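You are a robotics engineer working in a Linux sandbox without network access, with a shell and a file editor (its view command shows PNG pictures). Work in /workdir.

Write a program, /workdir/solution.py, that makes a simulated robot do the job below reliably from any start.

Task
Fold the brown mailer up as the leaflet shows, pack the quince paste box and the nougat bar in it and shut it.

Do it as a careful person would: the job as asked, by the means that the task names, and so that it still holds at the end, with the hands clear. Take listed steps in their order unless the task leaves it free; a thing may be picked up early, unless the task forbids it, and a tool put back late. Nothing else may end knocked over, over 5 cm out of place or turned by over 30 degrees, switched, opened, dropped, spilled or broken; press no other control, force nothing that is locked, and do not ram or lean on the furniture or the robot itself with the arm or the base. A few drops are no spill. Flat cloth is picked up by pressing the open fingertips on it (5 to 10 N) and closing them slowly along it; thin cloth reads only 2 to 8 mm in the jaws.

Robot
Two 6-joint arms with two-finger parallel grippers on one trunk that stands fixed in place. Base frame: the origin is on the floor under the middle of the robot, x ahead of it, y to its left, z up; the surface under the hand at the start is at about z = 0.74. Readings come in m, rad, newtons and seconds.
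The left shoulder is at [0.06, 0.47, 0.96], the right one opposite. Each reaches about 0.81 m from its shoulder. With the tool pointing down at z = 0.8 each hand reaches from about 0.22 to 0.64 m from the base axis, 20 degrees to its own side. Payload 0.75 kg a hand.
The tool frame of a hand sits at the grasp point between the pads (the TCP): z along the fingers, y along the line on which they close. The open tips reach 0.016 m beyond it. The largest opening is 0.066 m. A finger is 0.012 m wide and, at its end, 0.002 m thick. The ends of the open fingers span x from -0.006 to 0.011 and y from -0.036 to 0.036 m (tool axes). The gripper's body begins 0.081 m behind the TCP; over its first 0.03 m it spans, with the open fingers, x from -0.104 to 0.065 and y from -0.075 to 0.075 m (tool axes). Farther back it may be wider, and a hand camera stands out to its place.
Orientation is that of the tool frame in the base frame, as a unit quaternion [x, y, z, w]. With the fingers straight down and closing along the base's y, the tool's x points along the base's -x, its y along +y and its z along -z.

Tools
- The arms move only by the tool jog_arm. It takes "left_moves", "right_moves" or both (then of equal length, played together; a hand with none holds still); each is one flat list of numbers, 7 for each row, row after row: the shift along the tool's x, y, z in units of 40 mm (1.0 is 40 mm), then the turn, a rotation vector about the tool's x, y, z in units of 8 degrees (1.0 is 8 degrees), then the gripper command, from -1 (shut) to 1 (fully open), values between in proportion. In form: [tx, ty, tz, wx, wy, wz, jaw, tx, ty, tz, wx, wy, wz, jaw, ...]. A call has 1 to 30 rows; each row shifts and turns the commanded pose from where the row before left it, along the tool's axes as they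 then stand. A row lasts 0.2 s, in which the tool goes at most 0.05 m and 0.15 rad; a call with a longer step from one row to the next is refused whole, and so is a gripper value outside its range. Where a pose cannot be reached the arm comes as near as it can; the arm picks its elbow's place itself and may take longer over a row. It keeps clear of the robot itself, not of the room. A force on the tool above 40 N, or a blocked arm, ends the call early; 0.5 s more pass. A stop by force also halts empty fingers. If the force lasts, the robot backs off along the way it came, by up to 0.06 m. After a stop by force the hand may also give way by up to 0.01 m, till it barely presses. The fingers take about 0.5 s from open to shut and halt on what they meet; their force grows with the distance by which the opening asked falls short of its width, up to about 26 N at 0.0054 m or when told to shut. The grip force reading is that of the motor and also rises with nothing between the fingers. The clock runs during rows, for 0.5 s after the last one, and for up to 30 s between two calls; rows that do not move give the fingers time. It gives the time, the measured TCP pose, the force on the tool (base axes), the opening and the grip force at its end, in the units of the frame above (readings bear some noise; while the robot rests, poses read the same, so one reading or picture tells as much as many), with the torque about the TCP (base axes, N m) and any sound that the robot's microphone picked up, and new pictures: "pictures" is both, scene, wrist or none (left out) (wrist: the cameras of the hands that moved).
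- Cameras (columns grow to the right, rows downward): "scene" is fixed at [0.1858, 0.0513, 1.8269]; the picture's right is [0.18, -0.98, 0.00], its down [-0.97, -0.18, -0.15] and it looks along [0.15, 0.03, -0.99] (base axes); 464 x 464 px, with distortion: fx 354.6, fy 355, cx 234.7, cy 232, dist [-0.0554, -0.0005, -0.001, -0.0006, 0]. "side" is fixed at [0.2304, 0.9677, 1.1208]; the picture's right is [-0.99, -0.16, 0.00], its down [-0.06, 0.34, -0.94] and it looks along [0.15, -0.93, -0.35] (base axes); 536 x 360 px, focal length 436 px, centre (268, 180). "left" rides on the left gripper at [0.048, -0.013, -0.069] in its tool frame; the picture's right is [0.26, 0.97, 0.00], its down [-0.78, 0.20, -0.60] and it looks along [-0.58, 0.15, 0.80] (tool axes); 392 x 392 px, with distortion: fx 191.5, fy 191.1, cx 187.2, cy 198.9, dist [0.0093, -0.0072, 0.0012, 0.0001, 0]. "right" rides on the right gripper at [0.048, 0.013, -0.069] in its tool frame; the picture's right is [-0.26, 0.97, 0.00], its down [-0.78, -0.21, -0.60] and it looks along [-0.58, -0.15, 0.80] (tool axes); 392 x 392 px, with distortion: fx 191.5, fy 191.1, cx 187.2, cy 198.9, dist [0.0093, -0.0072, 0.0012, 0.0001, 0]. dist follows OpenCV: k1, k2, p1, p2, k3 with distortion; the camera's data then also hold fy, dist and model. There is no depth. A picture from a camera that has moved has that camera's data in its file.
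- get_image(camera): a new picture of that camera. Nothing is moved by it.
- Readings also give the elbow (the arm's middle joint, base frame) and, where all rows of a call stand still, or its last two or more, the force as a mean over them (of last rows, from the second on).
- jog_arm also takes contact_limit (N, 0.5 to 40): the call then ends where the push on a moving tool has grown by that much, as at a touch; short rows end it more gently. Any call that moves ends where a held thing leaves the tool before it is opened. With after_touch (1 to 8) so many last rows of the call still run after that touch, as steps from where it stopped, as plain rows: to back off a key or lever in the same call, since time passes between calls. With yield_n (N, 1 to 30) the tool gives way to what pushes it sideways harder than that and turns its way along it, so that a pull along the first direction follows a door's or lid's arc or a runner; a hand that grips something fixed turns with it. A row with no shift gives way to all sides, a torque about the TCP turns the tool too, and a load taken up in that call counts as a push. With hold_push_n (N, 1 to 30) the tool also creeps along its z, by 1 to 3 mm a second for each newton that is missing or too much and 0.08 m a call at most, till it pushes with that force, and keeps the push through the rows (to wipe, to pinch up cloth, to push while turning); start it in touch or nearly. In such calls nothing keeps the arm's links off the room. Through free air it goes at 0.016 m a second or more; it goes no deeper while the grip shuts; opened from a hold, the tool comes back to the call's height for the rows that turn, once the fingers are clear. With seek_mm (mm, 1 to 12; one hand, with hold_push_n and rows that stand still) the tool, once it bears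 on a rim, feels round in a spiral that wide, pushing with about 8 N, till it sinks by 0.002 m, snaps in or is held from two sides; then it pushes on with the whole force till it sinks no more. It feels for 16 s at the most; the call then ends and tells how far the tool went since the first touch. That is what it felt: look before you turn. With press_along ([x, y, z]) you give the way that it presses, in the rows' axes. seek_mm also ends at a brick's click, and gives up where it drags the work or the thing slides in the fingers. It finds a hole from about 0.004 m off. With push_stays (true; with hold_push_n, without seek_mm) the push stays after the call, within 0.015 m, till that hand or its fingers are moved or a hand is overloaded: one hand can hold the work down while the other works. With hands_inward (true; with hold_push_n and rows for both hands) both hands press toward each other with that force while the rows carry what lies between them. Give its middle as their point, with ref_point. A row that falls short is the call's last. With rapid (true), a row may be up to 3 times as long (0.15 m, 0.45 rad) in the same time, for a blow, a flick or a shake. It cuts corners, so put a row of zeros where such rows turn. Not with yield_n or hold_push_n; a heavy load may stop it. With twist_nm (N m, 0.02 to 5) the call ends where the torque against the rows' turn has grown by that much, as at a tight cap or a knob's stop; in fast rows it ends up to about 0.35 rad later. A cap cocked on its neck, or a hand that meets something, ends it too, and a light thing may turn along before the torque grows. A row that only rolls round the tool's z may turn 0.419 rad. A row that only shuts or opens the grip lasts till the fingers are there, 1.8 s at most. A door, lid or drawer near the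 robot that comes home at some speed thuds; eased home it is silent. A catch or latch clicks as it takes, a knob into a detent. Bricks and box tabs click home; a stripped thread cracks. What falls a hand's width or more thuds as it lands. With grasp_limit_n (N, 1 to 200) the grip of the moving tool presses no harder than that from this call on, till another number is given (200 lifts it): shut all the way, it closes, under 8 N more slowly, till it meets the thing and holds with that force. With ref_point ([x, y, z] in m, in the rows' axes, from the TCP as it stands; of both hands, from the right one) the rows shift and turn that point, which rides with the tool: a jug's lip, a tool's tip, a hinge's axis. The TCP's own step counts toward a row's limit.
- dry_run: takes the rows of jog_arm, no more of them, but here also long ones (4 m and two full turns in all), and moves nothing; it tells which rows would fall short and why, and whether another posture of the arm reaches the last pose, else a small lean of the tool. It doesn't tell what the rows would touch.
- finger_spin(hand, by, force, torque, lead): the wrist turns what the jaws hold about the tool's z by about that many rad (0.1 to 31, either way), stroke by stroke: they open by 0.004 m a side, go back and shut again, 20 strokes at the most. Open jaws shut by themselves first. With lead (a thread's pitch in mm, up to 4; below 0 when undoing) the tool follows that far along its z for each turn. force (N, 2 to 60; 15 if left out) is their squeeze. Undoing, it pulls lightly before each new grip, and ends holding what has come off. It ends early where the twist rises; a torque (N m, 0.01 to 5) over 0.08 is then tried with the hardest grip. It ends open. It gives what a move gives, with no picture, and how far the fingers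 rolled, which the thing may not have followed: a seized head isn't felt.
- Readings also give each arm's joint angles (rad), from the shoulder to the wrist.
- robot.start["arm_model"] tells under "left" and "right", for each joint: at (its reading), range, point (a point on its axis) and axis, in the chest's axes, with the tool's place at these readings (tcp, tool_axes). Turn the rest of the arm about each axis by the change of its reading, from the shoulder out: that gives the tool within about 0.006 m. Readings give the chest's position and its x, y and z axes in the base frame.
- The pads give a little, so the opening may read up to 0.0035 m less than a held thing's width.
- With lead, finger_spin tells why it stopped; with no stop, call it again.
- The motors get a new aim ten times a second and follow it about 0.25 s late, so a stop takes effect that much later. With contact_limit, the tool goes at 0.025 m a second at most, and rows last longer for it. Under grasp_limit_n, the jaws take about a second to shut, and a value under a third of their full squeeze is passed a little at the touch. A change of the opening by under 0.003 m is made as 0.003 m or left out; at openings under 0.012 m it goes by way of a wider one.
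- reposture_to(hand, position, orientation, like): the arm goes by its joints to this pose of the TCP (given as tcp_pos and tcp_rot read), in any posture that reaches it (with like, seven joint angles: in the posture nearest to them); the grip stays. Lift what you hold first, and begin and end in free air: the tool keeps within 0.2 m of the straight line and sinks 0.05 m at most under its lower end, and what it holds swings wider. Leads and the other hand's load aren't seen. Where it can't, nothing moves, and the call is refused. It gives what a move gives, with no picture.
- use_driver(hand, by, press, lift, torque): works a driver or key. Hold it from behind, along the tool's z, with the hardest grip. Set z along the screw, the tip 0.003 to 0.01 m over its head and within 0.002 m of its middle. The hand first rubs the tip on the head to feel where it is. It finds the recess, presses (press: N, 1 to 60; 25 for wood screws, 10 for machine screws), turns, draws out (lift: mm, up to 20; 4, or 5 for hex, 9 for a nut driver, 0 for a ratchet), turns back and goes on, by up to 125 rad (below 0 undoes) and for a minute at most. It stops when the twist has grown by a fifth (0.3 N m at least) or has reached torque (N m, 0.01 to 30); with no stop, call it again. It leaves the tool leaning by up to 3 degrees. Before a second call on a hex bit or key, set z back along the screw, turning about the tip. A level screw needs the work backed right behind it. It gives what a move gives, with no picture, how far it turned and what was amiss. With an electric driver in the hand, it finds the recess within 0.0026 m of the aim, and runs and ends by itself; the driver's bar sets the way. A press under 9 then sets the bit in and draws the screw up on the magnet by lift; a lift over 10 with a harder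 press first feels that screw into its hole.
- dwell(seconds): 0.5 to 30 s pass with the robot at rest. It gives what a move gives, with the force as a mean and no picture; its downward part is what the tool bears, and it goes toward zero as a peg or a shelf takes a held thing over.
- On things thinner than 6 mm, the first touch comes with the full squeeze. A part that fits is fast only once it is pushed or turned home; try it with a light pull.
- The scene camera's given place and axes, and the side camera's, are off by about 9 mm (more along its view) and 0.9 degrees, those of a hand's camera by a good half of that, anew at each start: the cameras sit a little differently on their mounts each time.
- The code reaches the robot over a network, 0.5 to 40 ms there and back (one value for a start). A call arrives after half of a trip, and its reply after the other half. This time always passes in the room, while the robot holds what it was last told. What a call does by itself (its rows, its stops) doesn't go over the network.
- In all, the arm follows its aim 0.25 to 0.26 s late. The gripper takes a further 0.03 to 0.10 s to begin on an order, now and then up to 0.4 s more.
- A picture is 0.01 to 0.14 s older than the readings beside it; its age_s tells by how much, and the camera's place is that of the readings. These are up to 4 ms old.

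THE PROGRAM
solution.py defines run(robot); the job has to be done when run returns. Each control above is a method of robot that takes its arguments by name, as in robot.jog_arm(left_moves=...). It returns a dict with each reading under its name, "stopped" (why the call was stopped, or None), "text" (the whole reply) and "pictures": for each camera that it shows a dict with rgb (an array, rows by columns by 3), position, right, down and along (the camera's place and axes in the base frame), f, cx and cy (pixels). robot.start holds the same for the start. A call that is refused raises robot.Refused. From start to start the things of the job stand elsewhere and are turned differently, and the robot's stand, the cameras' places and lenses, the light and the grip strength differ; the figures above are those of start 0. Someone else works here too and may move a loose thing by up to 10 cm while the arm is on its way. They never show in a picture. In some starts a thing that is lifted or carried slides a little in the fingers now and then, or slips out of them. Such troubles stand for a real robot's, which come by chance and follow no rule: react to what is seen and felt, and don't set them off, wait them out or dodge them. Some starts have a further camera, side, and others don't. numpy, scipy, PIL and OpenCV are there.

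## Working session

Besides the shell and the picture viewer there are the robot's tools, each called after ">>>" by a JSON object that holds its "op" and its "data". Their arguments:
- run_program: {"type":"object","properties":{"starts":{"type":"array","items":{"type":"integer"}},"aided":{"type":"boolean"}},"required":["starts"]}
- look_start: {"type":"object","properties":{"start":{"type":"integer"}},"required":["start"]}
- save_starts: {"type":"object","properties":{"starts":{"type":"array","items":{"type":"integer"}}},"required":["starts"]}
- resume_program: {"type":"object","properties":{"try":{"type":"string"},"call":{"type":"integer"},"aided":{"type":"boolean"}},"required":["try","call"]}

Start 0 reads:
clock: 0.0
left_tcp_pos: [0.3611, 0.212, 1.0452]
left_tcp_rot: [0.0, 1.0, 0.003, -0.004]
left_contact_force: [0.1, 0.7, 0.3]
left_ft_torque: [0.02, 0.01, -0.02]
left_grip_width: 0.066
left_grasp_force: 0.1
left_joint angles: [0.709, 0.133, 0.0, 1.454, 0.0, 1.567, 0.707]
left_elbow: [0.1351, 0.4061, 1.249]
right_tcp_pos: [0.2834, -0.0629, 1.0702]
right_tcp_rot: [-0.001, 1.0, -0.006, -0.004]
right_contact_force: [0.8, 0.2, 0.3]
right_ft_torque: [-0.05, 0.03, 0.04]
right_grip_width: 0.066
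right_grasp_force: 0.0
right_joint angles: [1.07, 0.403, 0.0, 0.974, 0.0, 1.777, 1.066]
right_elbow: [0.143, -0.319, 1.213]
chest position: [-0.0001, 0.0, 0.96]
chest axes: [[1.0, 0.0, 0.0], [0.0, 1.0, 0.0], [0.0, 0.0, 1.0]]
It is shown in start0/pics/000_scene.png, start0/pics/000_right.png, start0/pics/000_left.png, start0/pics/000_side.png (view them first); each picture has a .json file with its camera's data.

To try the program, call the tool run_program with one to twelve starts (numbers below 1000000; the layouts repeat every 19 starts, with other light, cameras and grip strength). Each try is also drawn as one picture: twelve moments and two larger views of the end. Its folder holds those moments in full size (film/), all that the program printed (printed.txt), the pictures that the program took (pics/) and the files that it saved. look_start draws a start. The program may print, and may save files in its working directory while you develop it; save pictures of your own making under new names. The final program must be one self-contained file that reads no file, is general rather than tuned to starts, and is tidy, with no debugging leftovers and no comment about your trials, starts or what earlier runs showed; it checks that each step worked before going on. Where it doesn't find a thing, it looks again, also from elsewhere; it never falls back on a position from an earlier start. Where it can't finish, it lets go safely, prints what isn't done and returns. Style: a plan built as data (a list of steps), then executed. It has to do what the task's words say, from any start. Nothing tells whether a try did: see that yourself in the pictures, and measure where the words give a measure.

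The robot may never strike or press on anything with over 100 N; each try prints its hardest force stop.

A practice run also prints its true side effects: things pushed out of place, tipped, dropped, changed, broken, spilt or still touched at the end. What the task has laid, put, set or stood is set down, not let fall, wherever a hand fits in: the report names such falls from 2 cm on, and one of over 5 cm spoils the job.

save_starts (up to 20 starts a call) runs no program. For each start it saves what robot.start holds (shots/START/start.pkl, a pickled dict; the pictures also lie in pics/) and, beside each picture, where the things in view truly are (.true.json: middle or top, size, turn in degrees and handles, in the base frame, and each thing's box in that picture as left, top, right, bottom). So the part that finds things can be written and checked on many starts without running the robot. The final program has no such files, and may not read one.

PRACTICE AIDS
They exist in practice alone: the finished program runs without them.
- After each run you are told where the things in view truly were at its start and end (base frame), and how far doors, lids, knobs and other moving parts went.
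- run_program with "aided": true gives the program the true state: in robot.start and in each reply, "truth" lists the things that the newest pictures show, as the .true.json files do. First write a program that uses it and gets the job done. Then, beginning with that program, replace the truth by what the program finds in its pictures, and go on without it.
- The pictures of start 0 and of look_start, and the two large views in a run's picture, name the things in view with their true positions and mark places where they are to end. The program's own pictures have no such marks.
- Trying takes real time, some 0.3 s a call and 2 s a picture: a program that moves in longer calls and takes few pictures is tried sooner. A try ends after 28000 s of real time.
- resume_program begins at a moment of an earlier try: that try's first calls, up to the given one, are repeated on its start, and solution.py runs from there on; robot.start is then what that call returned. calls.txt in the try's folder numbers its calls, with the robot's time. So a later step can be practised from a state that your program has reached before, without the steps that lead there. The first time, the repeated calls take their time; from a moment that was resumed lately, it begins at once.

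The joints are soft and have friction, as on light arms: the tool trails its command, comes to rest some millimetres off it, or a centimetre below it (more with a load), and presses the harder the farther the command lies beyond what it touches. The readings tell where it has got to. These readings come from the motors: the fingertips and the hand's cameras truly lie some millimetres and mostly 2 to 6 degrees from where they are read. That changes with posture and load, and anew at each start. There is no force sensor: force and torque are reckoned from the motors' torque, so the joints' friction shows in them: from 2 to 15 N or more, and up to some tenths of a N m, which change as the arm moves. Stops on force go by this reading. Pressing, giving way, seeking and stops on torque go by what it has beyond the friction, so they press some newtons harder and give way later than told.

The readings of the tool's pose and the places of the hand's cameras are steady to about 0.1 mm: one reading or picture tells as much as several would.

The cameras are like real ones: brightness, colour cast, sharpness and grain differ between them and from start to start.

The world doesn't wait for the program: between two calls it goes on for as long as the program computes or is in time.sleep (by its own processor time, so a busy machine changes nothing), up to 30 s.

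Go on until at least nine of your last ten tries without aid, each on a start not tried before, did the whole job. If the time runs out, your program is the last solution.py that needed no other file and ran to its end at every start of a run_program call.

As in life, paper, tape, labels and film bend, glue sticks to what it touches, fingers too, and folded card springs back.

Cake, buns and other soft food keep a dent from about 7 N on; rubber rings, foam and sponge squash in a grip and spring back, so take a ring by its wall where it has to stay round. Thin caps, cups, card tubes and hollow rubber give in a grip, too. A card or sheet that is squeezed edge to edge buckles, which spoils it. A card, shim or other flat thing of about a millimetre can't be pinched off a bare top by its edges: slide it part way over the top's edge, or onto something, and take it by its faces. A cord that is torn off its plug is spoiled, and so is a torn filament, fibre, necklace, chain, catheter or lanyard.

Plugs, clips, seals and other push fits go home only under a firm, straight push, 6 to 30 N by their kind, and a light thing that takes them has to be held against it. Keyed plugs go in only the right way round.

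```bash
cd /workdir; ls -laR . | head -50; for f in start0/pics/*.json; do echo $f; cat $f; echo; done; nproc; free -g; python3 --version
```

```text
.:
total 16
drwxr-xr-x  4 agent agent 4096 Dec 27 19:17 .
drwxr-xr-x 22 root  root  4096 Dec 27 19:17 ..
drwxr-xr-x  2 agent agent 4096 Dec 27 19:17 pics
drwxr-xr-x  3 agent agent 4096 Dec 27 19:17 start0

./pics:
total 8
drwxr-xr-x 2 agent agent 4096 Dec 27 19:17 .
drwxr-xr-x 4 agent agent 4096 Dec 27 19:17 ..

./start0:
total 12
drwxr-xr-x 3 agent agent 4096 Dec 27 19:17 .
drwxr-xr-x 4 agent agent 4096 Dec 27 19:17 ..
drwxr-xr-x 2 agent agent 4096 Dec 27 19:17 pics

./start0/pics:
total 1140
drwxr-xr-x 2 agent agent   4096 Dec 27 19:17 .
drwxr-xr-x 3 agent agent   4096 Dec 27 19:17 ..
-rw-r--r-- 1 agent agent    272 Jan  1  1970 000_left.json
-rw-r--r-- 1 agent agent 216448 Jan  1  1970 000_left.png
-rw-r--r-- 1 agent agent    275 Jan  1  1970 000_right.json
-rw-r--r-- 1 agent agent 220671 Jan  1  1970 000_right.png
-rw-r--r-- 1 agent agent    276 Jan  1  1970 000_scene.json
-rw-r--r-- 1 agent agent 351406 Jan  1  1970 000_scene.png
-rw-r--r-- 1 agent agent    199 Jan  1  1970 000_side.json
-rw-r--r-- 1 agent agent 348217 Jan  1  1970 000_side.png
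start0/pics/000_left.json
{"position": [0.3136, 0.1987, 1.1149], "right": [-0.2559, 0.9667, 0.01], "down": [0.7806, 0.2005, 0.592], "along": [0.5703, 0.1593, -0.8059], "f": 191.5, "cx": 187.2, "cy": 198.9, "fy": 191.1, "dist": [0.0093, -0.0072, 0.0012, 0.0001, 0], "model": "radial", "age_s": 0.03}
start0/pics/000_right.json
{"position": [0.2358, -0.049, 1.1398], "right": [0.2534, 0.9672, -0.0124], "down": [0.78, -0.1967, 0.594], "along": [0.5721, -0.1602, -0.8044], "f": 191.5, "cx": 187.2, "cy": 198.9, "fy": 191.1, "dist": [0.0093, -0.0072, 0.0012, 0.0001, 0], "model": "radial", "age_s": 0.023}
start0/pics/000_scene.json
{"position": [0.1858, 0.0513, 1.8269], "right": [0.1793, -0.9838, 0.0], "down": [-0.9721, -0.1772, -0.1537], "along": [0.1512, 0.0276, -0.9881], "f": 354.6, "cx": 234.7, "cy": 232.0, "fy": 355.0, "dist": [-0.0554, -0.0005, -0.001, -0.0006, 0], "model": "radial", "age_s": 0.1}
start0/pics/000_side.json
{"position": [0.2304, 0.9677, 1.1208], "right": [-0.9872, -0.1595, 0.0], "down": [-0.0554, 0.3427, -0.9378], "along": [0.1495, -0.9258, -0.3472], "f": 436.0, "cx": 268.0, "cy": 180.0, "age_s": 0.094}
2
               total        used        free      shared  buff/cache   available
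Mem:               3           0           3           0           0           3
Swap:              0           0           0
Python 3.13.15
```

View /workdir/start0/pics/000_scene.png

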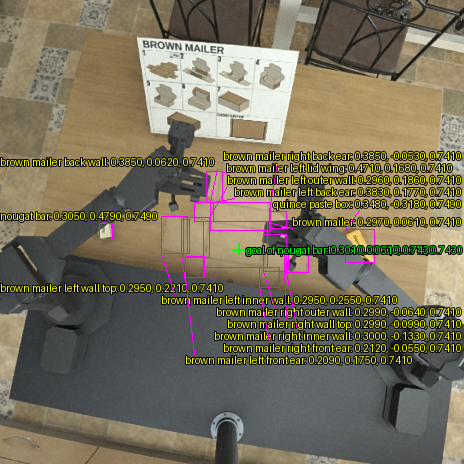

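View /workdir/start0/pics/000_right.png

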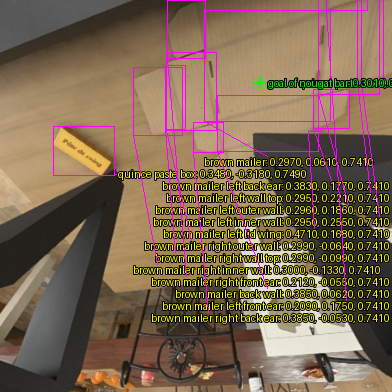

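View /workdir/start0/pics/000_left.png

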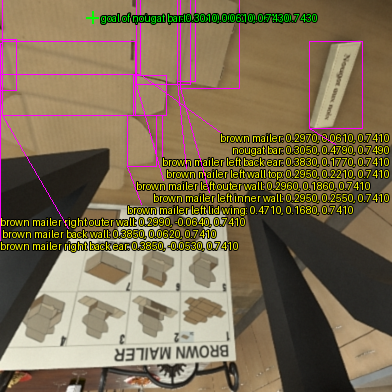

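View /workdir/start0/pics/000_side.png

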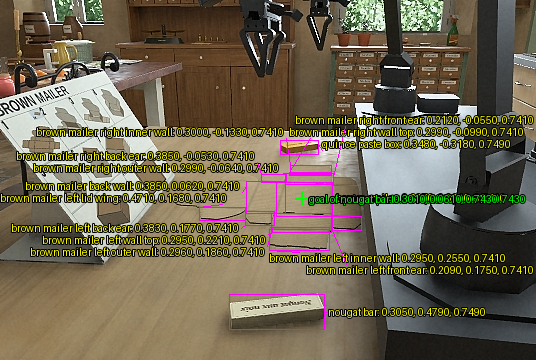

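>>> {"op": "save_starts", "data": {"starts": [0,1,2,3,4,5,6,7,8,9,10,11,12,13,14,15,16,17,18]}}

```text
shots/0: start.pkl, pics/000_scene.true.json, pics/000_right.true.json, pics/000_left.true.json, pics/000_side.true.json
shots/1: start.pkl, pics/000_scene.true.json, pics/000_right.true.json, pics/000_left.true.json, pics/000_side.true.json
shots/2: start.pkl, pics/000_scene.true.json, pics/000_right.true.json, pics/000_left.true.json, pics/000_side.true.json
shots/3: start.pkl, pics/000_scene.true.json, pics/000_right.true.json, pics/000_left.true.json, pics/000_side.true.json
shots/4: start.pkl, pics/000_scene.true.json, pics/000_right.true.json, pics/000_left.true.json, pics/000_side.true.json
shots/5: start.pkl, pics/000_scene.true.json, pics/000_right.true.json, pics/000_left.true.json, pics/000_side.true.json
shots/6: start.pkl, pics/000_scene.true.json, pics/000_right.true.json, pics/000_left.true.json, pics/000_side.true.json
shots/7: start.pkl, pics/000_scene.true.json, pics/000_right.true.json, pics/000_left.true.json, pics/000_side.true.json
shots/8: start.pkl, pics/000_scene.true.json, pics/000_right.true.json, pics/000_left.true.json, pics/000_side.true.json
shots/9: start.pkl, pics/000_scene.true.json, pics/000_right.true.json, pics/000_left.true.json, pics/000_side.true.json
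shots/10: start.pkl, pics/000_scene.true.json, pics/000_right.true.json, pics/000_left.true.json, pics/000_side.true.json
shots/11: start.pkl, pics/000_scene.true.json, pics/000_right.true.json, pics/000_left.true.json, pics/000_side.true.json
shots/12: start.pkl, pics/000_scene.true.json, pics/000_right.true.json, pics/000_left.true.json, pics/000_side.true.json
shots/13: start.pkl, pics/000_scene.true.json, pics/000_right.true.json, pics/000_left.true.json, pics/000_side.true.json
shots/14: start.pkl, pics/000_scene.true.json, pics/000_right.true.json, pics/000_left.true.json, pics/000_side.true.json
shots/15: start.pkl, pics/000_scene.true.json, pics/000_right.true.json, pics/000_left.true.json, pics/000_side.true.json
shots/16: start.pkl, pics/000_scene.true.json, pics/000_right.true.json, pics/000_left.true.json, pics/000_side.true.json
shots/17: start.pkl, pics/000_scene.true.json, pics/000_right.true.json, pics/000_left.true.json, pics/000_side.true.json
shots/18: start.pkl, pics/000_scene.true.json, pics/000_right.true.json, pics/000_left.true.json, pics/000_side.true.json
```

```bash
cd /workdir; ls -R shots/0; cat shots/0/pics/000_scene.true.json; echo; python3 -c "
import pickle
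d=pickle.load(open('shots/0/start.pkl','rb'))
for k,v in d.items():
    if k=='pictures':
        for c,p in v.items(): print(c,{a:(b if a!='rgb' else b.shape) for a,b in p.items()})
    else: print(k,':',v)
"; pip list 2>/dev/null
```

```text
shots/0:
pics
start.pkl

shots/0/pics:
000_left.json
000_left.png
000_left.true.json
000_right.json
000_right.png
000_right.true.json
000_scene.json
000_scene.png
000_scene.true.json
000_side.json
000_side.png
000_side.true.json
{"time_s": 0.0, "things": [{"name": "brown mailer", "centre": [0.297, 0.061, 0.741], "size": [0.186, 0.113, 0.003], "yaw": -89.0, "tilt": 0, "foot_top_z": [0.74, 0.743], "box": [203, 221, 267, 267]}, {"name": "quince paste box", "centre": [0.348, -0.318, 0.749], "size": [0.11, 0.046, 0.019], "yaw": 33.0, "tilt": 0, "foot_top_z": [0.74, 0.759], "box": [345, 229, 374, 262]}, {"name": "brown mailer inside", "top": [0.301, 0.061, 0.743], "size": [0.142, 0.086], "yaw": -89.0}, {"name": "nougat bar", "centre": [0.305, 0.479, 0.749], "size": [0.125, 0.034, 0.018], "yaw": 19.0, "tilt": 0, "foot_top_z": [0.74, 0.758], "box": [99, 223, 112, 239]}, {"name": "brown mailer left back ear", "centre": [0.383, 0.177, 0.741], "handles": [[0.378, 0.196, 0.741]], "moves": "turns", "axis": [1.0, 0.01, 0.0], "pivot": [0.385, 0.152, 0.741], "now": 0.0, "shut_open": [90.0, 0.0], "box": [194, 202, 213, 221]}, {"name": "brown mailer left wall top", "centre": [0.295, 0.221, 0.741], "moves": "turns", "axis": [1.0, 0.01, 0.0], "pivot": [0.295, 0.217, 0.741], "now": 0.0, "shut_open": [90.0, 0.0], "box": [181, 219, 189, 253]}, {"name": "brown mailer left outer wall", "centre": [0.296, 0.186, 0.741], "moves": "turns", "axis": [1.0, 0.01, 0.0], "pivot": [0.296, 0.154, 0.741], "now": -0.0, "shut_open": [90.0, 0.0], "box": [183, 217, 209, 257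]}, {"name": "brown mailer left inner wall", "centre": [0.295, 0.255, 0.741], "handles": [[0.295, 0.278, 0.741]], "moves": "turns", "axis": [1.0, 0.01, 0.0], "pivot": [0.295, 0.224, 0.741], "now": 0.0, "shut_open": [90.0, 0.0], "box": [161, 216, 187, 253]}, {"name": "brown mailer left lid wing", "centre": [0.471, 0.168, 0.741], "handles": [[0.482, 0.191, 0.741]], "moves": "turns", "axis": [1.0, 0.01, 0.0], "pivot": [0.469, 0.145, 0.741], "now": 0.0, "shut_open": [90.0, 0.0], "box": [206, 171, 222, 202]}, {"name": "brown mailer right outer wall", "centre": [0.299, -0.064, 0.741], "moves": "turns", "axis": [-1.0, -0.01, 0.0], "pivot": [0.298, -0.033, 0.741], "now": -0.0, "shut_open": [90.0, 0.0], "box": [263, 234, 286, 271]}, {"name": "brown mailer right wall top", "centre": [0.299, -0.099, 0.741], "moves": "turns", "axis": [-1.0, -0.01, 0.0], "pivot": [0.299, -0.096, 0.741], "now": 0.0, "shut_open": [90.0, 0.0], "box": [284, 251, 288, 269]}, {"name": "brown mailer right inner wall", "centre": [0.3, -0.133, 0.741], "handles": [[0.3, -0.157, 0.741]], "moves": "turns", "axis": [-1.0, -0.01, 0.0], "pivot": [0.299, -0.102, 0.741], "now": 0.0, "shut_open": [90.0, 0.0], "box": [286, 252, 308, 272]}, {"name": "brown mailer right front ear", "centre": [0.212, -0.055, 0.741], "handles": [[0.216, -0.075, 0.741]], "moves": "turns", "axis": [-1.0, -0.01, 0.0], "pivot": [0.21, -0.03, 0.741], "now": -0.0, "shut_open": [90.0, 0.0], "box": [259, 267, 279, 287]}, {"name": "brown mailer back wall", "centre": [0.385, 0.062, 0.741], "moves": "turns", "axis": [0.01, -1.0, 0.0], "pivot": [0.354, 0.061, 0.741], "now": -0.0, "shut_open": [90.0, 0.0], "box": [210, 202, 270, 230]}, {"name": "brown mailer left front ear", "centre": [0.209, 0.175, 0.741], "handles": [[0.213, 0.194, 0.741]], "moves":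 "turns", "axis": [1.0, 0.01, 0.0], "pivot": [0.207, 0.15, 0.741], "now": -0.0, "shut_open": [90.0, 0.0], "box": [185, 256, 204, 277]}, {"name": "brown mailer right back ear", "centre": [0.385, -0.053, 0.741], "handles": [[0.382, -0.073, 0.741]], "moves": "turns", "axis": [-1.0, -0.01, 0.0], "pivot": [0.387, -0.028, 0.741], "now": 0.0, "shut_open": [90.0, 0.0], "box": [269, 211, 286, 228]}]}
stopped : None
text : clock: 0.0
left_tcp_pos: [0.3611, 0.212, 1.0452]
left_tcp_rot: [0.0, 1.0, 0.003, -0.004]
left_contact_force: [0.1, 0.7, 0.3]
left_ft_torque: [0.02, 0.01, -0.02]
left_grip_width: 0.066
left_grasp_force: 0.1
left_joint angles: [0.709, 0.133, 0.0, 1.454, 0.0, 1.567, 0.707]
left_elbow: [0.1351, 0.4061, 1.249]
right_tcp_pos: [0.2834, -0.0629, 1.0702]
right_tcp_rot: [-0.001, 1.0, -0.006, -0.004]
right_contact_force: [0.8, 0.2, 0.3]
right_ft_torque: [-0.05, 0.03, 0.04]
right_grip_width: 0.066
right_grasp_force: 0.0
right_joint angles: [1.07, 0.403, 0.0, 0.974, 0.0, 1.777, 1.066]
right_elbow: [0.143, -0.319, 1.213]
chest position: [-0.0001, 0.0, 0.96]
chest axes: [[1.0, 0.0, 0.0], [0.0, 1.0, 0.0], [0.0, 0.0, 1.0]]
clock : 0.0
left_tcp_pos : [0.3611, 0.212, 1.0452]
left_tcp_rot : [0.0, 1.0, 0.003, -0.004]
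left_contact_force : [0.1, 0.7, 0.3]
left_ft_torque : [0.02, 0.01, -0.02]
left_grip_width : 0.066
left_grasp_force : 0.1
left_joint angles : [0.709, 0.133, 0.0, 1.454, 0.0, 1.567, 0.707]
left_elbow : [0.1351, 0.4061, 1.249]
right_tcp_pos : [0.2834, -0.0629, 1.0702]
right_tcp_rot : [-0.001, 1.0, -0.006, -0.004]
right_contact_force : [0.8, 0.2, 0.3]
right_ft_torque : [-0.05, 0.03, 0.04]
right_grip_width : 0.066
right_grasp_force : 0.0
right_joint angles : [1.07, 0.403, 0.0, 0.974, 0.0, 1.777, 1.066]
right_elbow : [0.143, -0.319, 1.213]
chest position : [-0.0001, 0.0, 0.96]
chest axes : [[1.0, 0.0, 0.0], [0.0, 1.0, 0.0], [0.0, 0.0, 1.0]]
scene {'position': array([0.1858, 0.0513, 1.8269]), 'right': array([ 0.1793, -0.9838,  0.    ]), 'down': array([-0.9721, -0.1772, -0.1537]), 'along': array([ 0.1512,  0.0276, -0.9881]), 'f': 354.6, 'cx': 234.7, 'cy': 232.0, 'fy': 355.0, 'dist': array([-0.0554, -0.0005, -0.001 , -0.0006,  0.    ]), 'model': 'radial', 'age_s': 0.1, 'rgb': (464, 464, 3)}
right {'position': array([ 0.2358, -0.049 ,  1.1398]), 'right': array([ 0.2534,  0.9672, -0.0124]), 'down': array([ 0.78  , -0.1967,  0.594 ]), 'along': array([ 0.5721, -0.1602, -0.8044]), 'f': 191.5, 'cx': 187.2, 'cy': 198.9, 'fy': 191.1, 'dist': array([ 0.0093, -0.0072,  0.0012,  0.0001,  0.    ]), 'model': 'radial', 'age_s': 0.023, 'rgb': (392, 392, 3)}
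left {'position': array([0.3136, 0.1987, 1.1149]), 'right': array([-0.2559,  0.9667,  0.01  ]), 'down': array([0.7806, 0.2005, 0.592 ]), 'along': array([ 0.5703,  0.1593, -0.8059]), 'f': 191.5, 'cx': 187.2, 'cy': 198.9, 'fy': 191.1, 'dist': array([ 0.0093, -0.0072,  0.0012,  0.0001,  0.    ]), 'model': 'radial', 'age_s': 0.03, 'rgb': (392, 392, 3)}
side {'position': array([0.2304, 0.9677, 1.1208]), 'right': array([-0.9872, -0.1595,  0.    ]), 'down': array([-0.0554,  0.3427, -0.9378]), 'along': array([ 0.1495, -0.9258, -0.3472]), 'f': 436.0, 'cx': 268.0, 'cy': 180.0, 'age_s': 0.094, 'rgb': (360, 536, 3)}
arm_model : {'left': {'at': [0.70843, 0.13265, 0.0, 1.45368, -0.00035, 1.56661, 0.70703], 'range': [[-3.05433, 3.05433], [-1.81514, 1.22173], [0.0, 0.0], [0.03491, 3.10669], [-3.05433, 3.05433], [-1.8326, 2.19911], [-3.05433, 3.05433]], 'point': [[0.06, 0.47, -0.048], [0.06, 0.47, 0.0], [0.06, 0.47, 0.0], [0.135, 0.4058, 0.2895], [0.2868, 0.2757, 0.2864], [0.3628, 0.2106, 0.2848], [0.3619, 0.2114, 0.1801]], 'axis': [[0.0, 0.0, -1.0], [0.6506, 0.7594, 0.0], [0.0, 0.0, 0.0], [0.6506, 0.7594, 0.0], [-0.7593, 0.6506, 0.0155], [0.6506, 0.7594, 0.0003], [0.0084, -0.0077, 0.9999]], 'slides': [False, False, False, False, False, False, False], 'tcp': [0.3611, 0.2121, 0.0851], 'tool_axes': [[-1.0, 0.0005, 0.0076], [0.0006, 1.0, 0.0077], [-0.0076, 0.0077, -0.9999]]}, 'right': {'at': [1.06919, 0.40369, 0.0, 0.97459, 0.00052, 1.77692, 1.06657], 'range': [[-3.05433, 3.05433], [-1.81514, 1.22173], [0.0, 0.0], [0.03491, 3.10669], [-3.05433, 3.05433], [-1.8326, 2.19911], [-3.05433, 3.05433]], 'point': [[0.06, -0.47, -0.0481], [0.06, -0.47, 0.0], [0.06, -0.47, 0.0], [0.143, -0.3187, 0.2525], [0.2373, -0.1465, 0.2908], [0.2845, -0.0605, 0.3099], [0.2838, -0.0617, 0.2052]], 'axis': [[0.0, 0.0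, 1.0], [-0.8769, 0.4808, 0.0], [0.0, 0.0, 0.0], [-0.8769, 0.4808, 0.0], [0.4719, 0.8606, 0.1914], [-0.8769, 0.4807, 0.0006], [-0.007, -0.0115, -0.9999]], 'slides': [False, False, False, False, False, False, False], 'tcp': [0.2832, -0.0628, 0.1102], 'tool_axes': [[-1.0, -0.0021, 0.0062], [-0.0021, 0.9999, -0.0115], [-0.0062, -0.0115, -0.9999]]}}
```

```bash
cd /workdir; mkdir -p v; cat > up.py <<'E'
import sys,cv2
# usage: up.py in out scale [x0 y0 x1 y1]
im=cv2.imread(sys.argv[1]); s=float(sys.argv[3])
if len(sys.argv)>4:
    x0,y0,x1,y1=map(int,sys.argv[4:8]); im=im[y0:y1,x0:x1]
cv2.imwrite(sys.argv[2],cv2.resize(im,None,fx=s,fy=s,interpolation=cv2.INTER_CUBIC))
E
python3 up.py shots/0/pics/000_scene.png v/a.png 2.5; python3 up.py shots/0/pics/000_scene.png v/b.png 6 130 30 320 150;python3 up.py shots/0/pics/000_left.png v/c.png 2.5; python3 up.py shots/0/pics/000_side.png v/d.png 2.5
```

```text
(no output)
```

View /workdir/v/a.png

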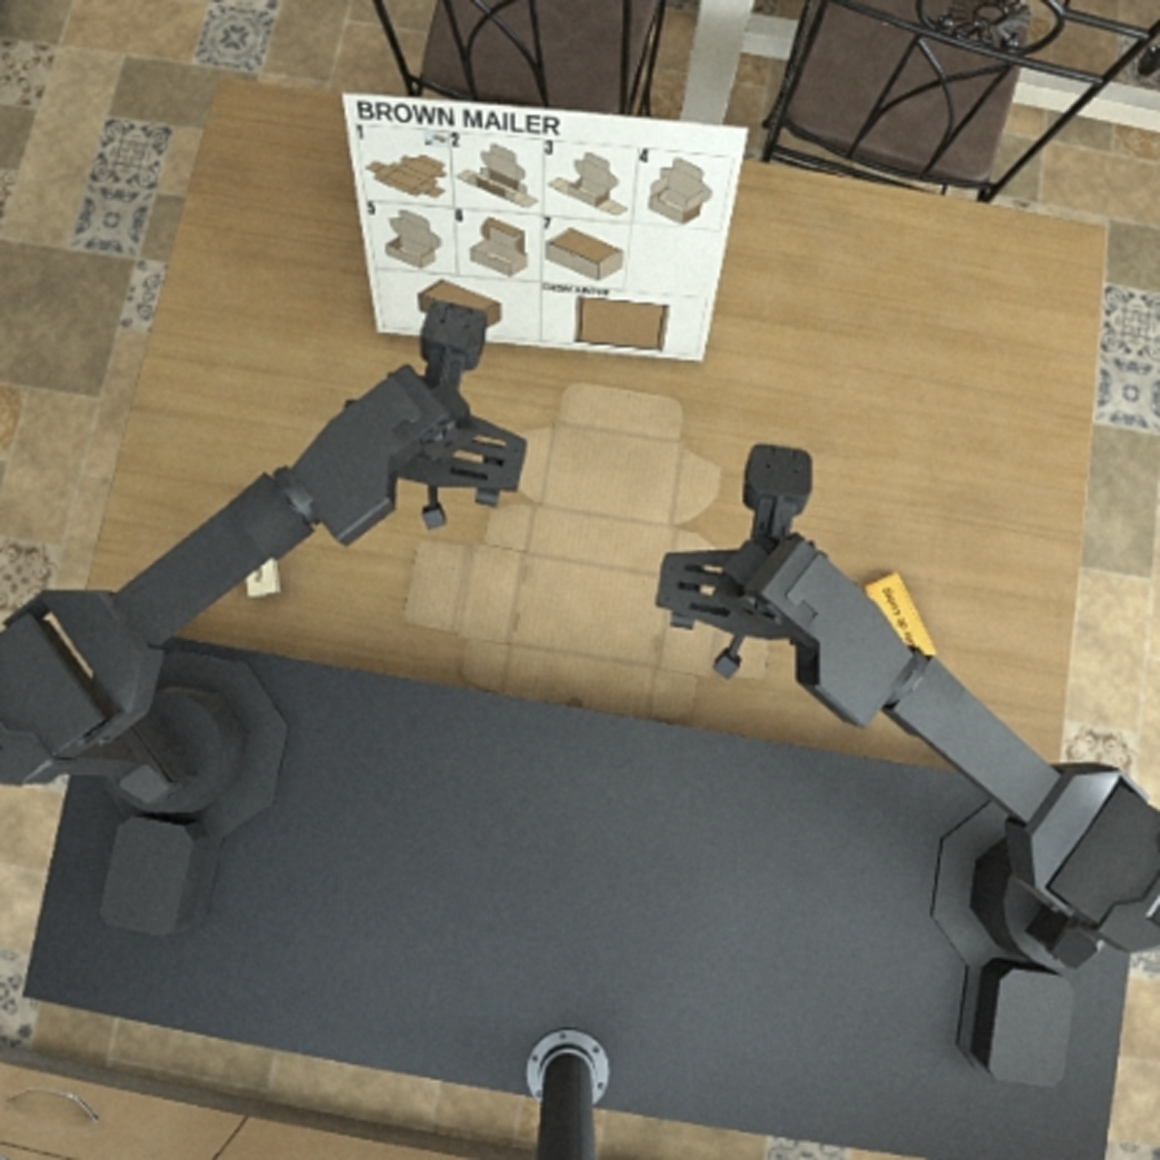

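View /workdir/v/b.png

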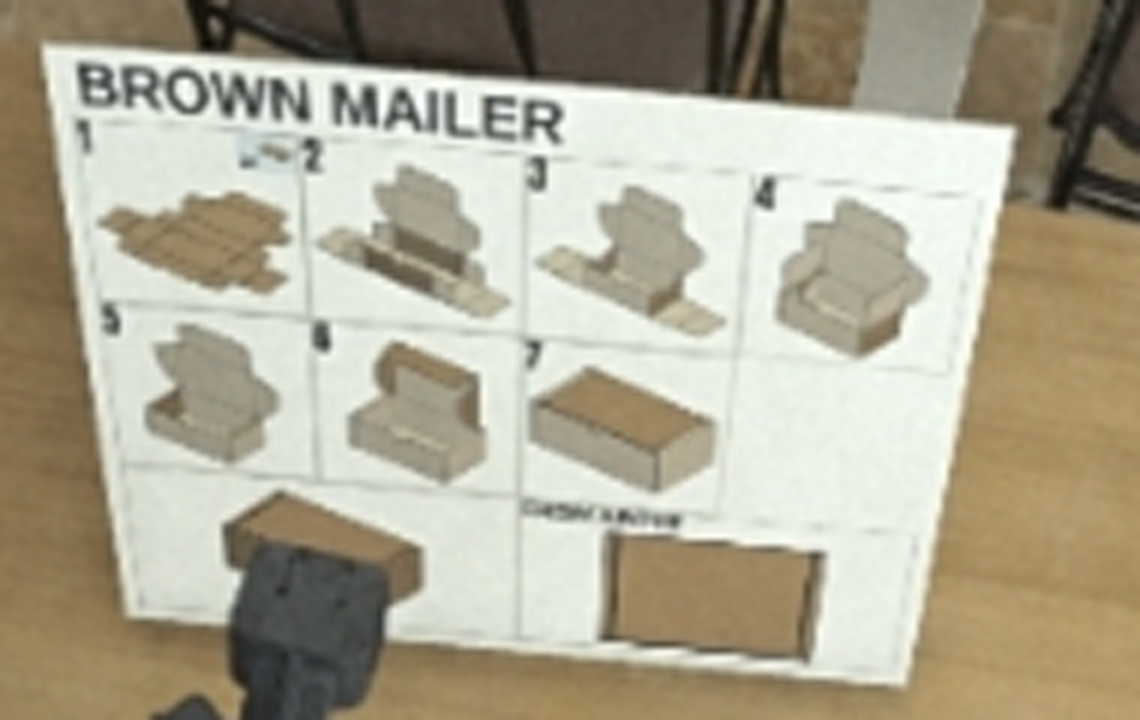

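View /workdir/v/c.png

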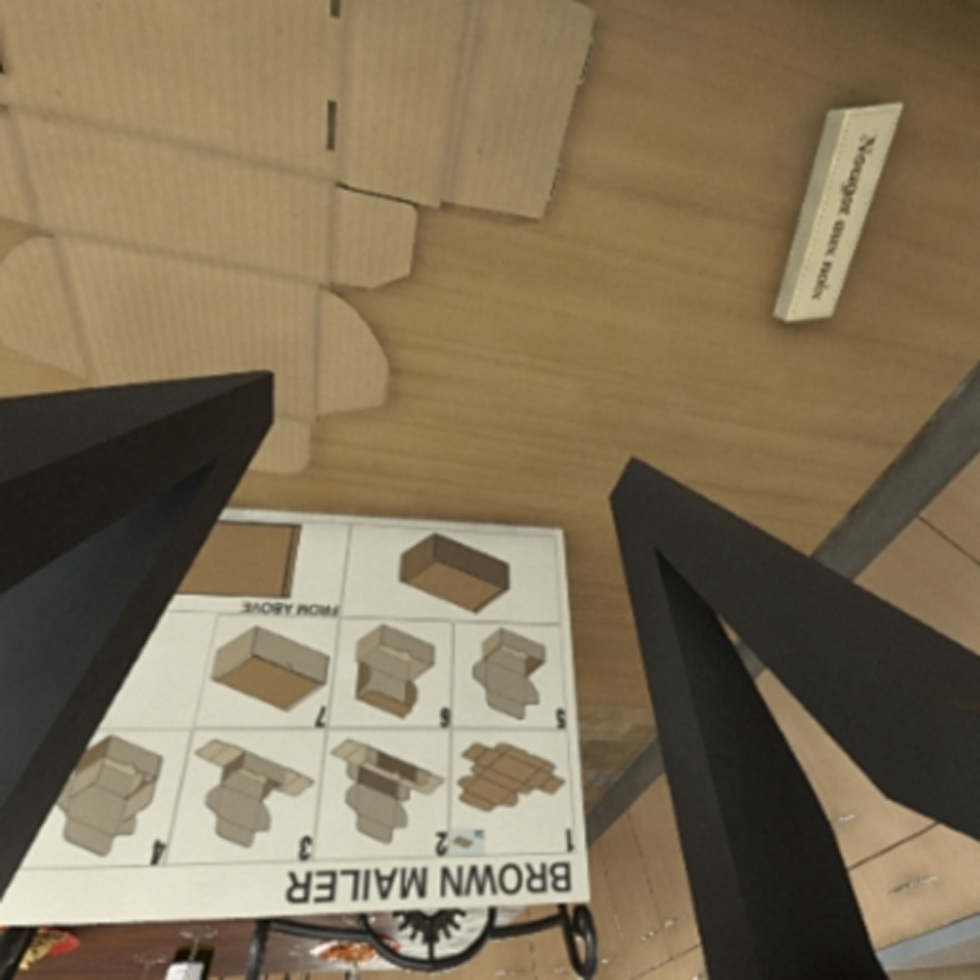

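View /workdir/v/d.png

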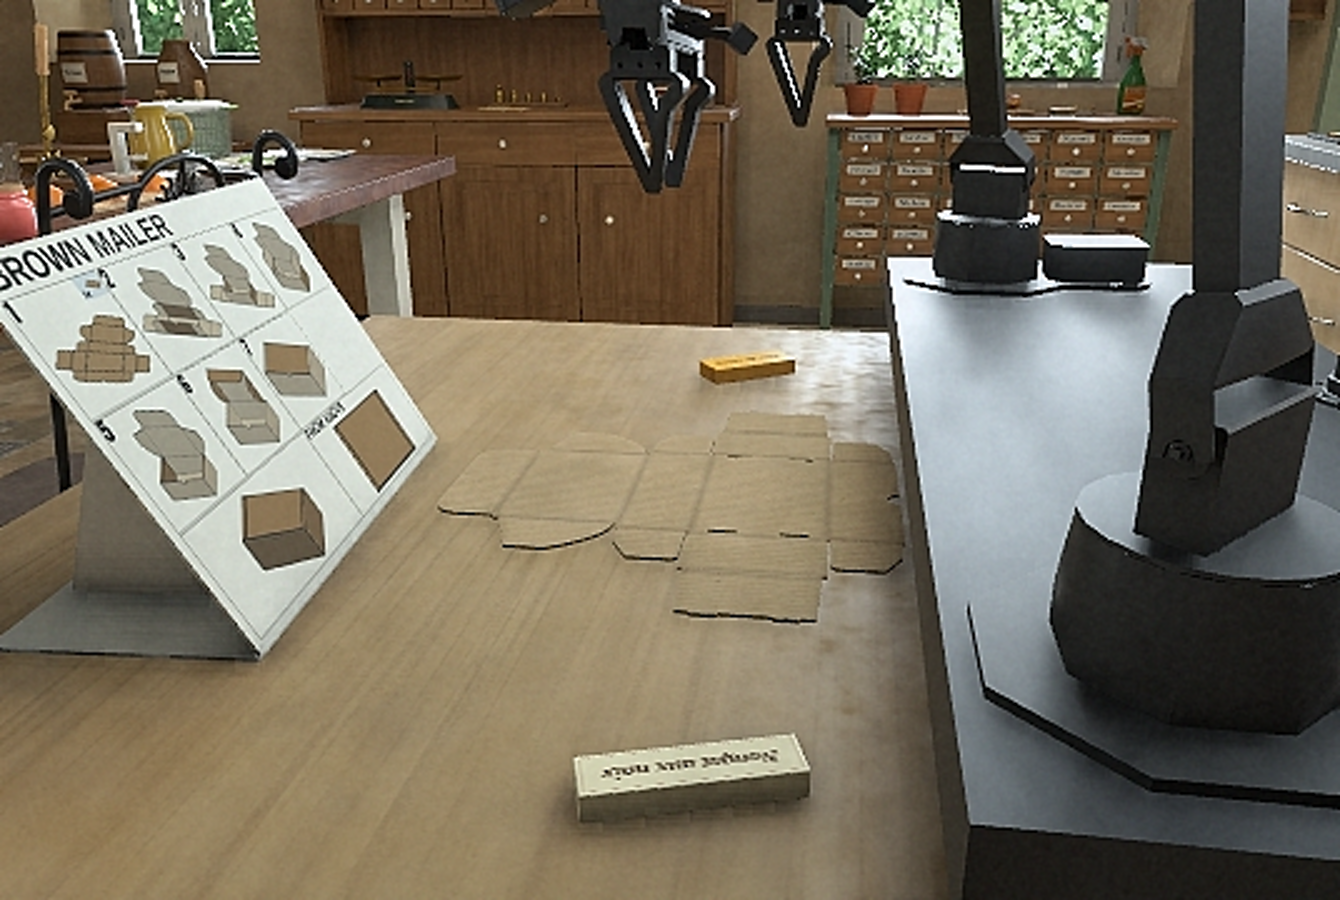

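```bash
cd /workdir; python3 -c "
import json,glob,cv2,numpy as np,pickle
ims=[]
for s in range(19):
    T={}
    for f in glob.glob(f'shots/{s}/pics/*.true.json'):
        for t in json.load(open(f))['things']: T[t['name']]=t
    d=pickle.load(open(f'shots/{s}/start.pkl','rb'))
    print(s,list(d['pictures']),d['left_tcp_pos'],d['right_tcp_pos'], d['chest position'])
    for n,t in T.items():
        if not n.startswith('brown mailer ') or 'inside' in n: print('   ',n,t.get('centre',t.get('top')),t.get('size'),t.get('yaw'))
    ims.append(cv2.imread(f'shots/{s}/pics/000_scene.png'))
print([i.shape for i in ims])
ims=[cv2.resize(i,(464,464)) for i in ims]+[np.zeros((464,464,3),np.uint8)]
cv2.imwrite('v/a.png',np.vstack([np.hstack(ims[i*4:i*4+4]) for i in range(0,3)]))
cv2.imwrite('v/b.png',np.vstack([np.hstack(ims[i*4:i*4+4]) for i in range(3,5)]))
"
```

```text
0 ['scene', 'right', 'left', 'side'] [0.3611, 0.212, 1.0452] [0.2834, -0.0629, 1.0702] [-0.0001, 0.0, 0.96]
    brown mailer [0.297, 0.061, 0.741] [0.186, 0.113, 0.003] -89.0
    quince paste box [0.348, -0.318, 0.749] [0.11, 0.046, 0.019] 33.0
    brown mailer inside [0.301, 0.061, 0.743] [0.142, 0.086] -89.0
    nougat bar [0.305, 0.479, 0.749] [0.125, 0.034, 0.018] 19.0
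1 ['scene', 'right', 'left', 'side'] [0.3667, 0.3593, 1.0175] [0.3525, -0.0247, 0.982] [0.0001, 0.0001, 0.96]
    brown mailer [0.346, 0.109, 0.741] [0.186, 0.113, 0.003] -89.0
    quince paste box [0.408, -0.261, 0.749] [0.11, 0.046, 0.019] 19.0
    brown mailer inside [0.35, 0.109, 0.743] [0.142, 0.086] -89.0
    nougat bar [0.426, 0.564, 0.749] [0.125, 0.034, 0.018] -78.0
2 ['scene', 'right', 'left', 'side'] [0.3362, 0.1119, 1.0129] [0.3524, -0.2249, 0.9904] [0.0001, 0.0, 0.9599]
    brown mailer [0.348, -0.03, 0.741] [0.186, 0.113, 0.003] -90.0
    quince paste box [0.394, -0.431, 0.749] [0.11, 0.046, 0.019] -124.0
    brown mailer inside [0.352, -0.03, 0.743] [0.142, 0.086] -90.0
    nougat bar [0.403, 0.301, 0.749] [0.125, 0.034, 0.018] 1.0
3 ['scene', 'right', 'left', 'side'] [0.3661, 0.2019, 1.029] [0.3325, -0.1217, 1.0077] [0.0001, -0.0001, 0.9599]
    brown mailer [0.292, 0.019, 0.741] [0.186, 0.113, 0.003] -89.0
    quince paste box [0.309, -0.386, 0.749] [0.11, 0.046, 0.019] 25.0
    brown mailer inside [0.296, 0.019, 0.743] [0.142, 0.086] -89.0
    nougat bar [0.342, 0.415, 0.749] [0.125, 0.034, 0.018] 145.0
4 ['scene', 'right', 'left', 'side'] [0.4246, 0.4257, 1.0237] [0.3526, -0.0275, 0.9692] [0.0, -0.0001, 0.9602]
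    brown mailer [0.348, 0.12, 0.741] [0.186, 0.113, 0.003] -90.0
    quince paste box [0.422, -0.29, 0.749] [0.11, 0.046, 0.019] -168.0
    brown mailer inside [0.352, 0.12, 0.743] [0.142, 0.086] -90.0
    nougat bar [0.378, 0.492, 0.749] [0.125, 0.034, 0.018] -165.0
5 ['scene', 'right', 'left', 'side'] [0.344, 0.0815, 0.9777] [0.3579, -0.2169, 1.0395] [-0.0002, 0.0, 0.9601]
    brown mailer [0.341, -0.081, 0.741] [0.186, 0.113, 0.003] -93.0
    quince paste box [0.377, -0.447, 0.749] [0.11, 0.046, 0.019] -84.0
    brown mailer inside [0.345, -0.081, 0.743] [0.142, 0.086] -93.0
    nougat bar [0.393, 0.33, 0.749] [0.125, 0.034, 0.018] -85.0
6 ['scene', 'right', 'left', 'side'] [0.3279, 0.1356, 1.054] [0.4224, -0.2381, 0.9695] [-0.0, -0.0001, 0.9601]
    brown mailer [0.348, -0.03, 0.741] [0.186, 0.113, 0.003] -90.0
    quince paste box [0.405, -0.404, 0.749] [0.11, 0.046, 0.019] -90.0
    brown mailer inside [0.352, -0.03, 0.743] [0.142, 0.086] -90.0
    nougat bar [0.367, 0.348, 0.749] [0.125, 0.034, 0.018] -102.0
7 ['scene', 'right', 'left', 'side'] [0.4086, 0.2314, 0.9797] [0.2814, -0.0696, 1.0702] [0.0, 0.0001, 0.96]
    brown mailer [0.348, 0.02, 0.741] [0.186, 0.113, 0.003] -90.0
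    quince paste box [0.379, -0.353, 0.749] [0.11, 0.046, 0.019] -91.0
    brown mailer inside [0.352, 0.02, 0.743] [0.142, 0.086] -90.0
    nougat bar [0.384, 0.422, 0.749] [0.125, 0.034, 0.018] 41.0
8 ['scene', 'right', 'left', 'side'] [0.2814, 0.0711, 1.0539] [0.3819, -0.1699, 0.9783] [-0.0001, 0.0001, 0.9599]
    brown mailer [0.298, -0.03, 0.741] [0.186, 0.113, 0.003] -90.0
    quince paste box [0.371, -0.422, 0.749] [0.11, 0.046, 0.019] -34.0
    brown mailer inside [0.302, -0.03, 0.743] [0.142, 0.086] -90.0
    nougat bar [0.309, 0.357, 0.749] [0.125, 0.034, 0.018] -95.0
9 ['scene', 'right', 'left', 'side'] [0.3152, 0.1616, 1.0335] [0.3424, -0.0889, 0.9727] [0.0001, -0.0003, 0.96]
    brown mailer [0.298, 0.02, 0.741] [0.186, 0.113, 0.003] -90.0
    quince paste box [0.323, -0.35, 0.749] [0.11, 0.046, 0.019] 161.0
    brown mailer inside [0.302, 0.02, 0.743] [0.142, 0.086] -90.0
    nougat bar [0.325, 0.385, 0.749] [0.125, 0.034, 0.018] 11.0
10 ['scene', 'right', 'left', 'side'] [0.3635, 0.2068, 1.0461] [0.3462, -0.0717, 0.9722] [-0.0001, -0.0, 0.9598]
    brown mailer [0.296, 0.059, 0.741] [0.186, 0.113, 0.003] -92.0
    quince paste box [0.353, -0.299, 0.749] [0.11, 0.046, 0.019] -26.0
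    brown mailer inside [0.3, 0.059, 0.743] [0.142, 0.086] -92.0
    nougat bar [0.336, 0.449, 0.749] [0.125, 0.034, 0.018] 114.0
11 ['scene', 'right', 'left', 'side'] [0.3502, 0.3087, 1.0667] [0.2889, 0.0116, 0.9453] [0.0001, -0.0002, 0.9598]
    brown mailer [0.29, 0.11, 0.741] [0.186, 0.113, 0.003] -89.0
    quince paste box [0.353, -0.265, 0.749] [0.11, 0.046, 0.019] -102.0
    brown mailer inside [0.294, 0.11, 0.743] [0.142, 0.086] -89.0
    nougat bar [0.323, 0.532, 0.749] [0.125, 0.034, 0.018] -120.0
12 ['scene', 'right', 'left', 'side'] [0.3246, 0.1429, 1.0561] [0.378, -0.178, 0.9897] [0.0, -0.0001, 0.9598]
    brown mailer [0.348, -0.03, 0.741] [0.186, 0.113, 0.003] -90.0
    quince paste box [0.406, -0.385, 0.749] [0.11, 0.046, 0.019] 8.0
    brown mailer inside [0.352, -0.03, 0.743] [0.142, 0.086] -90.0
    nougat bar [0.402, 0.341, 0.749] [0.125, 0.034, 0.018] 150.0
13 ['scene', 'right', 'left', 'side'] [0.3295, 0.1305, 1.0105] [0.3488, -0.231, 1.0065] [-0.0001, -0.0001, 0.9602]
    brown mailer [0.294, -0.036, 0.741] [0.186, 0.113, 0.003] -94.0
    quince paste box [0.335, -0.431, 0.749] [0.11, 0.046, 0.019] -78.0
    brown mailer inside [0.298, -0.037, 0.743] [0.142, 0.086] -94.0
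    nougat bar [0.313, 0.366, 0.749] [0.125, 0.034, 0.018] 90.0
14 ['scene', 'right', 'left', 'side'] [0.3517, 0.0377, 0.9802] [0.4336, -0.3501, 1.0579] [0.0001, 0.0001, 0.9598]
    brown mailer [0.298, -0.08, 0.741] [0.186, 0.113, 0.003] -90.0
    quince paste box [0.308, -0.459, 0.749] [0.11, 0.046, 0.019] 47.0
    brown mailer inside [0.302, -0.08, 0.743] [0.142, 0.086] -90.0
    nougat bar [0.355, 0.318, 0.749] [0.125, 0.034, 0.018] 179.0
15 ['scene', 'right', 'left', 'side'] [0.3494, 0.0552, 0.9719] [0.3495, -0.2996, 1.0627] [-0.0001, -0.0001, 0.96]
    brown mailer [0.298, -0.08, 0.741] [0.186, 0.113, 0.003] -90.0
    quince paste box [0.356, -0.481, 0.749] [0.11, 0.046, 0.019] -169.0
    brown mailer inside [0.302, -0.08, 0.743] [0.142, 0.086] -90.0
    nougat bar [0.327, 0.285, 0.749] [0.125, 0.034, 0.018] -2.0
16 ['scene', 'right', 'left', 'side'] [0.3178, 0.1564, 1.0627] [0.3243, -0.1432, 1.0526] [0.0001, -0.0001, 0.9599]
    brown mailer [0.348, 0.02, 0.741] [0.186, 0.113, 0.003] -90.0
    quince paste box [0.358, -0.381, 0.749] [0.11, 0.046, 0.019] 108.0
    brown mailer inside [0.352, 0.02, 0.743] [0.142, 0.086] -90.0
    nougat bar [0.392, 0.396, 0.749] [0.125, 0.034, 0.018] -118.0
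17 ['scene', 'right', 'left', 'side'] [0.3838, 0.2998, 0.9878] [0.3511, -0.0454, 1.0065] [0.0001, -0.0001, 0.9599]
    brown mailer [0.344, 0.117, 0.741] [0.186, 0.113, 0.003] -91.0
    quince paste box [0.376, -0.259, 0.749] [0.11, 0.046, 0.019] -107.0
    brown mailer inside [0.348, 0.117, 0.743] [0.142, 0.086] -91.0
    nougat bar [0.414, 0.528, 0.749] [0.125, 0.034, 0.018] -100.0
18 ['scene', 'right', 'left', 'side'] [0.3636, 0.2881, 1.0476] [0.354, -0.0093, 0.9861] [-0.0001, -0.0001, 0.9599]
    brown mailer [0.298, 0.12, 0.741] [0.186, 0.113, 0.003] -90.0
    quince paste box [0.336, -0.284, 0.749] [0.11, 0.046, 0.019] 95.0
    brown mailer inside [0.302, 0.12, 0.743] [0.142, 0.086] -90.0
    nougat bar [0.361, 0.46, 0.749] [0.125, 0.034, 0.018] 2.0
[(464, 464, 3), (464, 464, 3), (464, 464, 3), (464, 464, 3), (464, 464, 3), (464, 464, 3), (464, 464, 3), (464, 464, 3), (464, 464, 3), (464, 464, 3), (464, 464, 3), (464, 464, 3), (464, 464, 3), (464, 464, 3), (464, 464, 3), (464, 464, 3), (464, 464, 3), (464, 464, 3), (464, 464, 3)]
```

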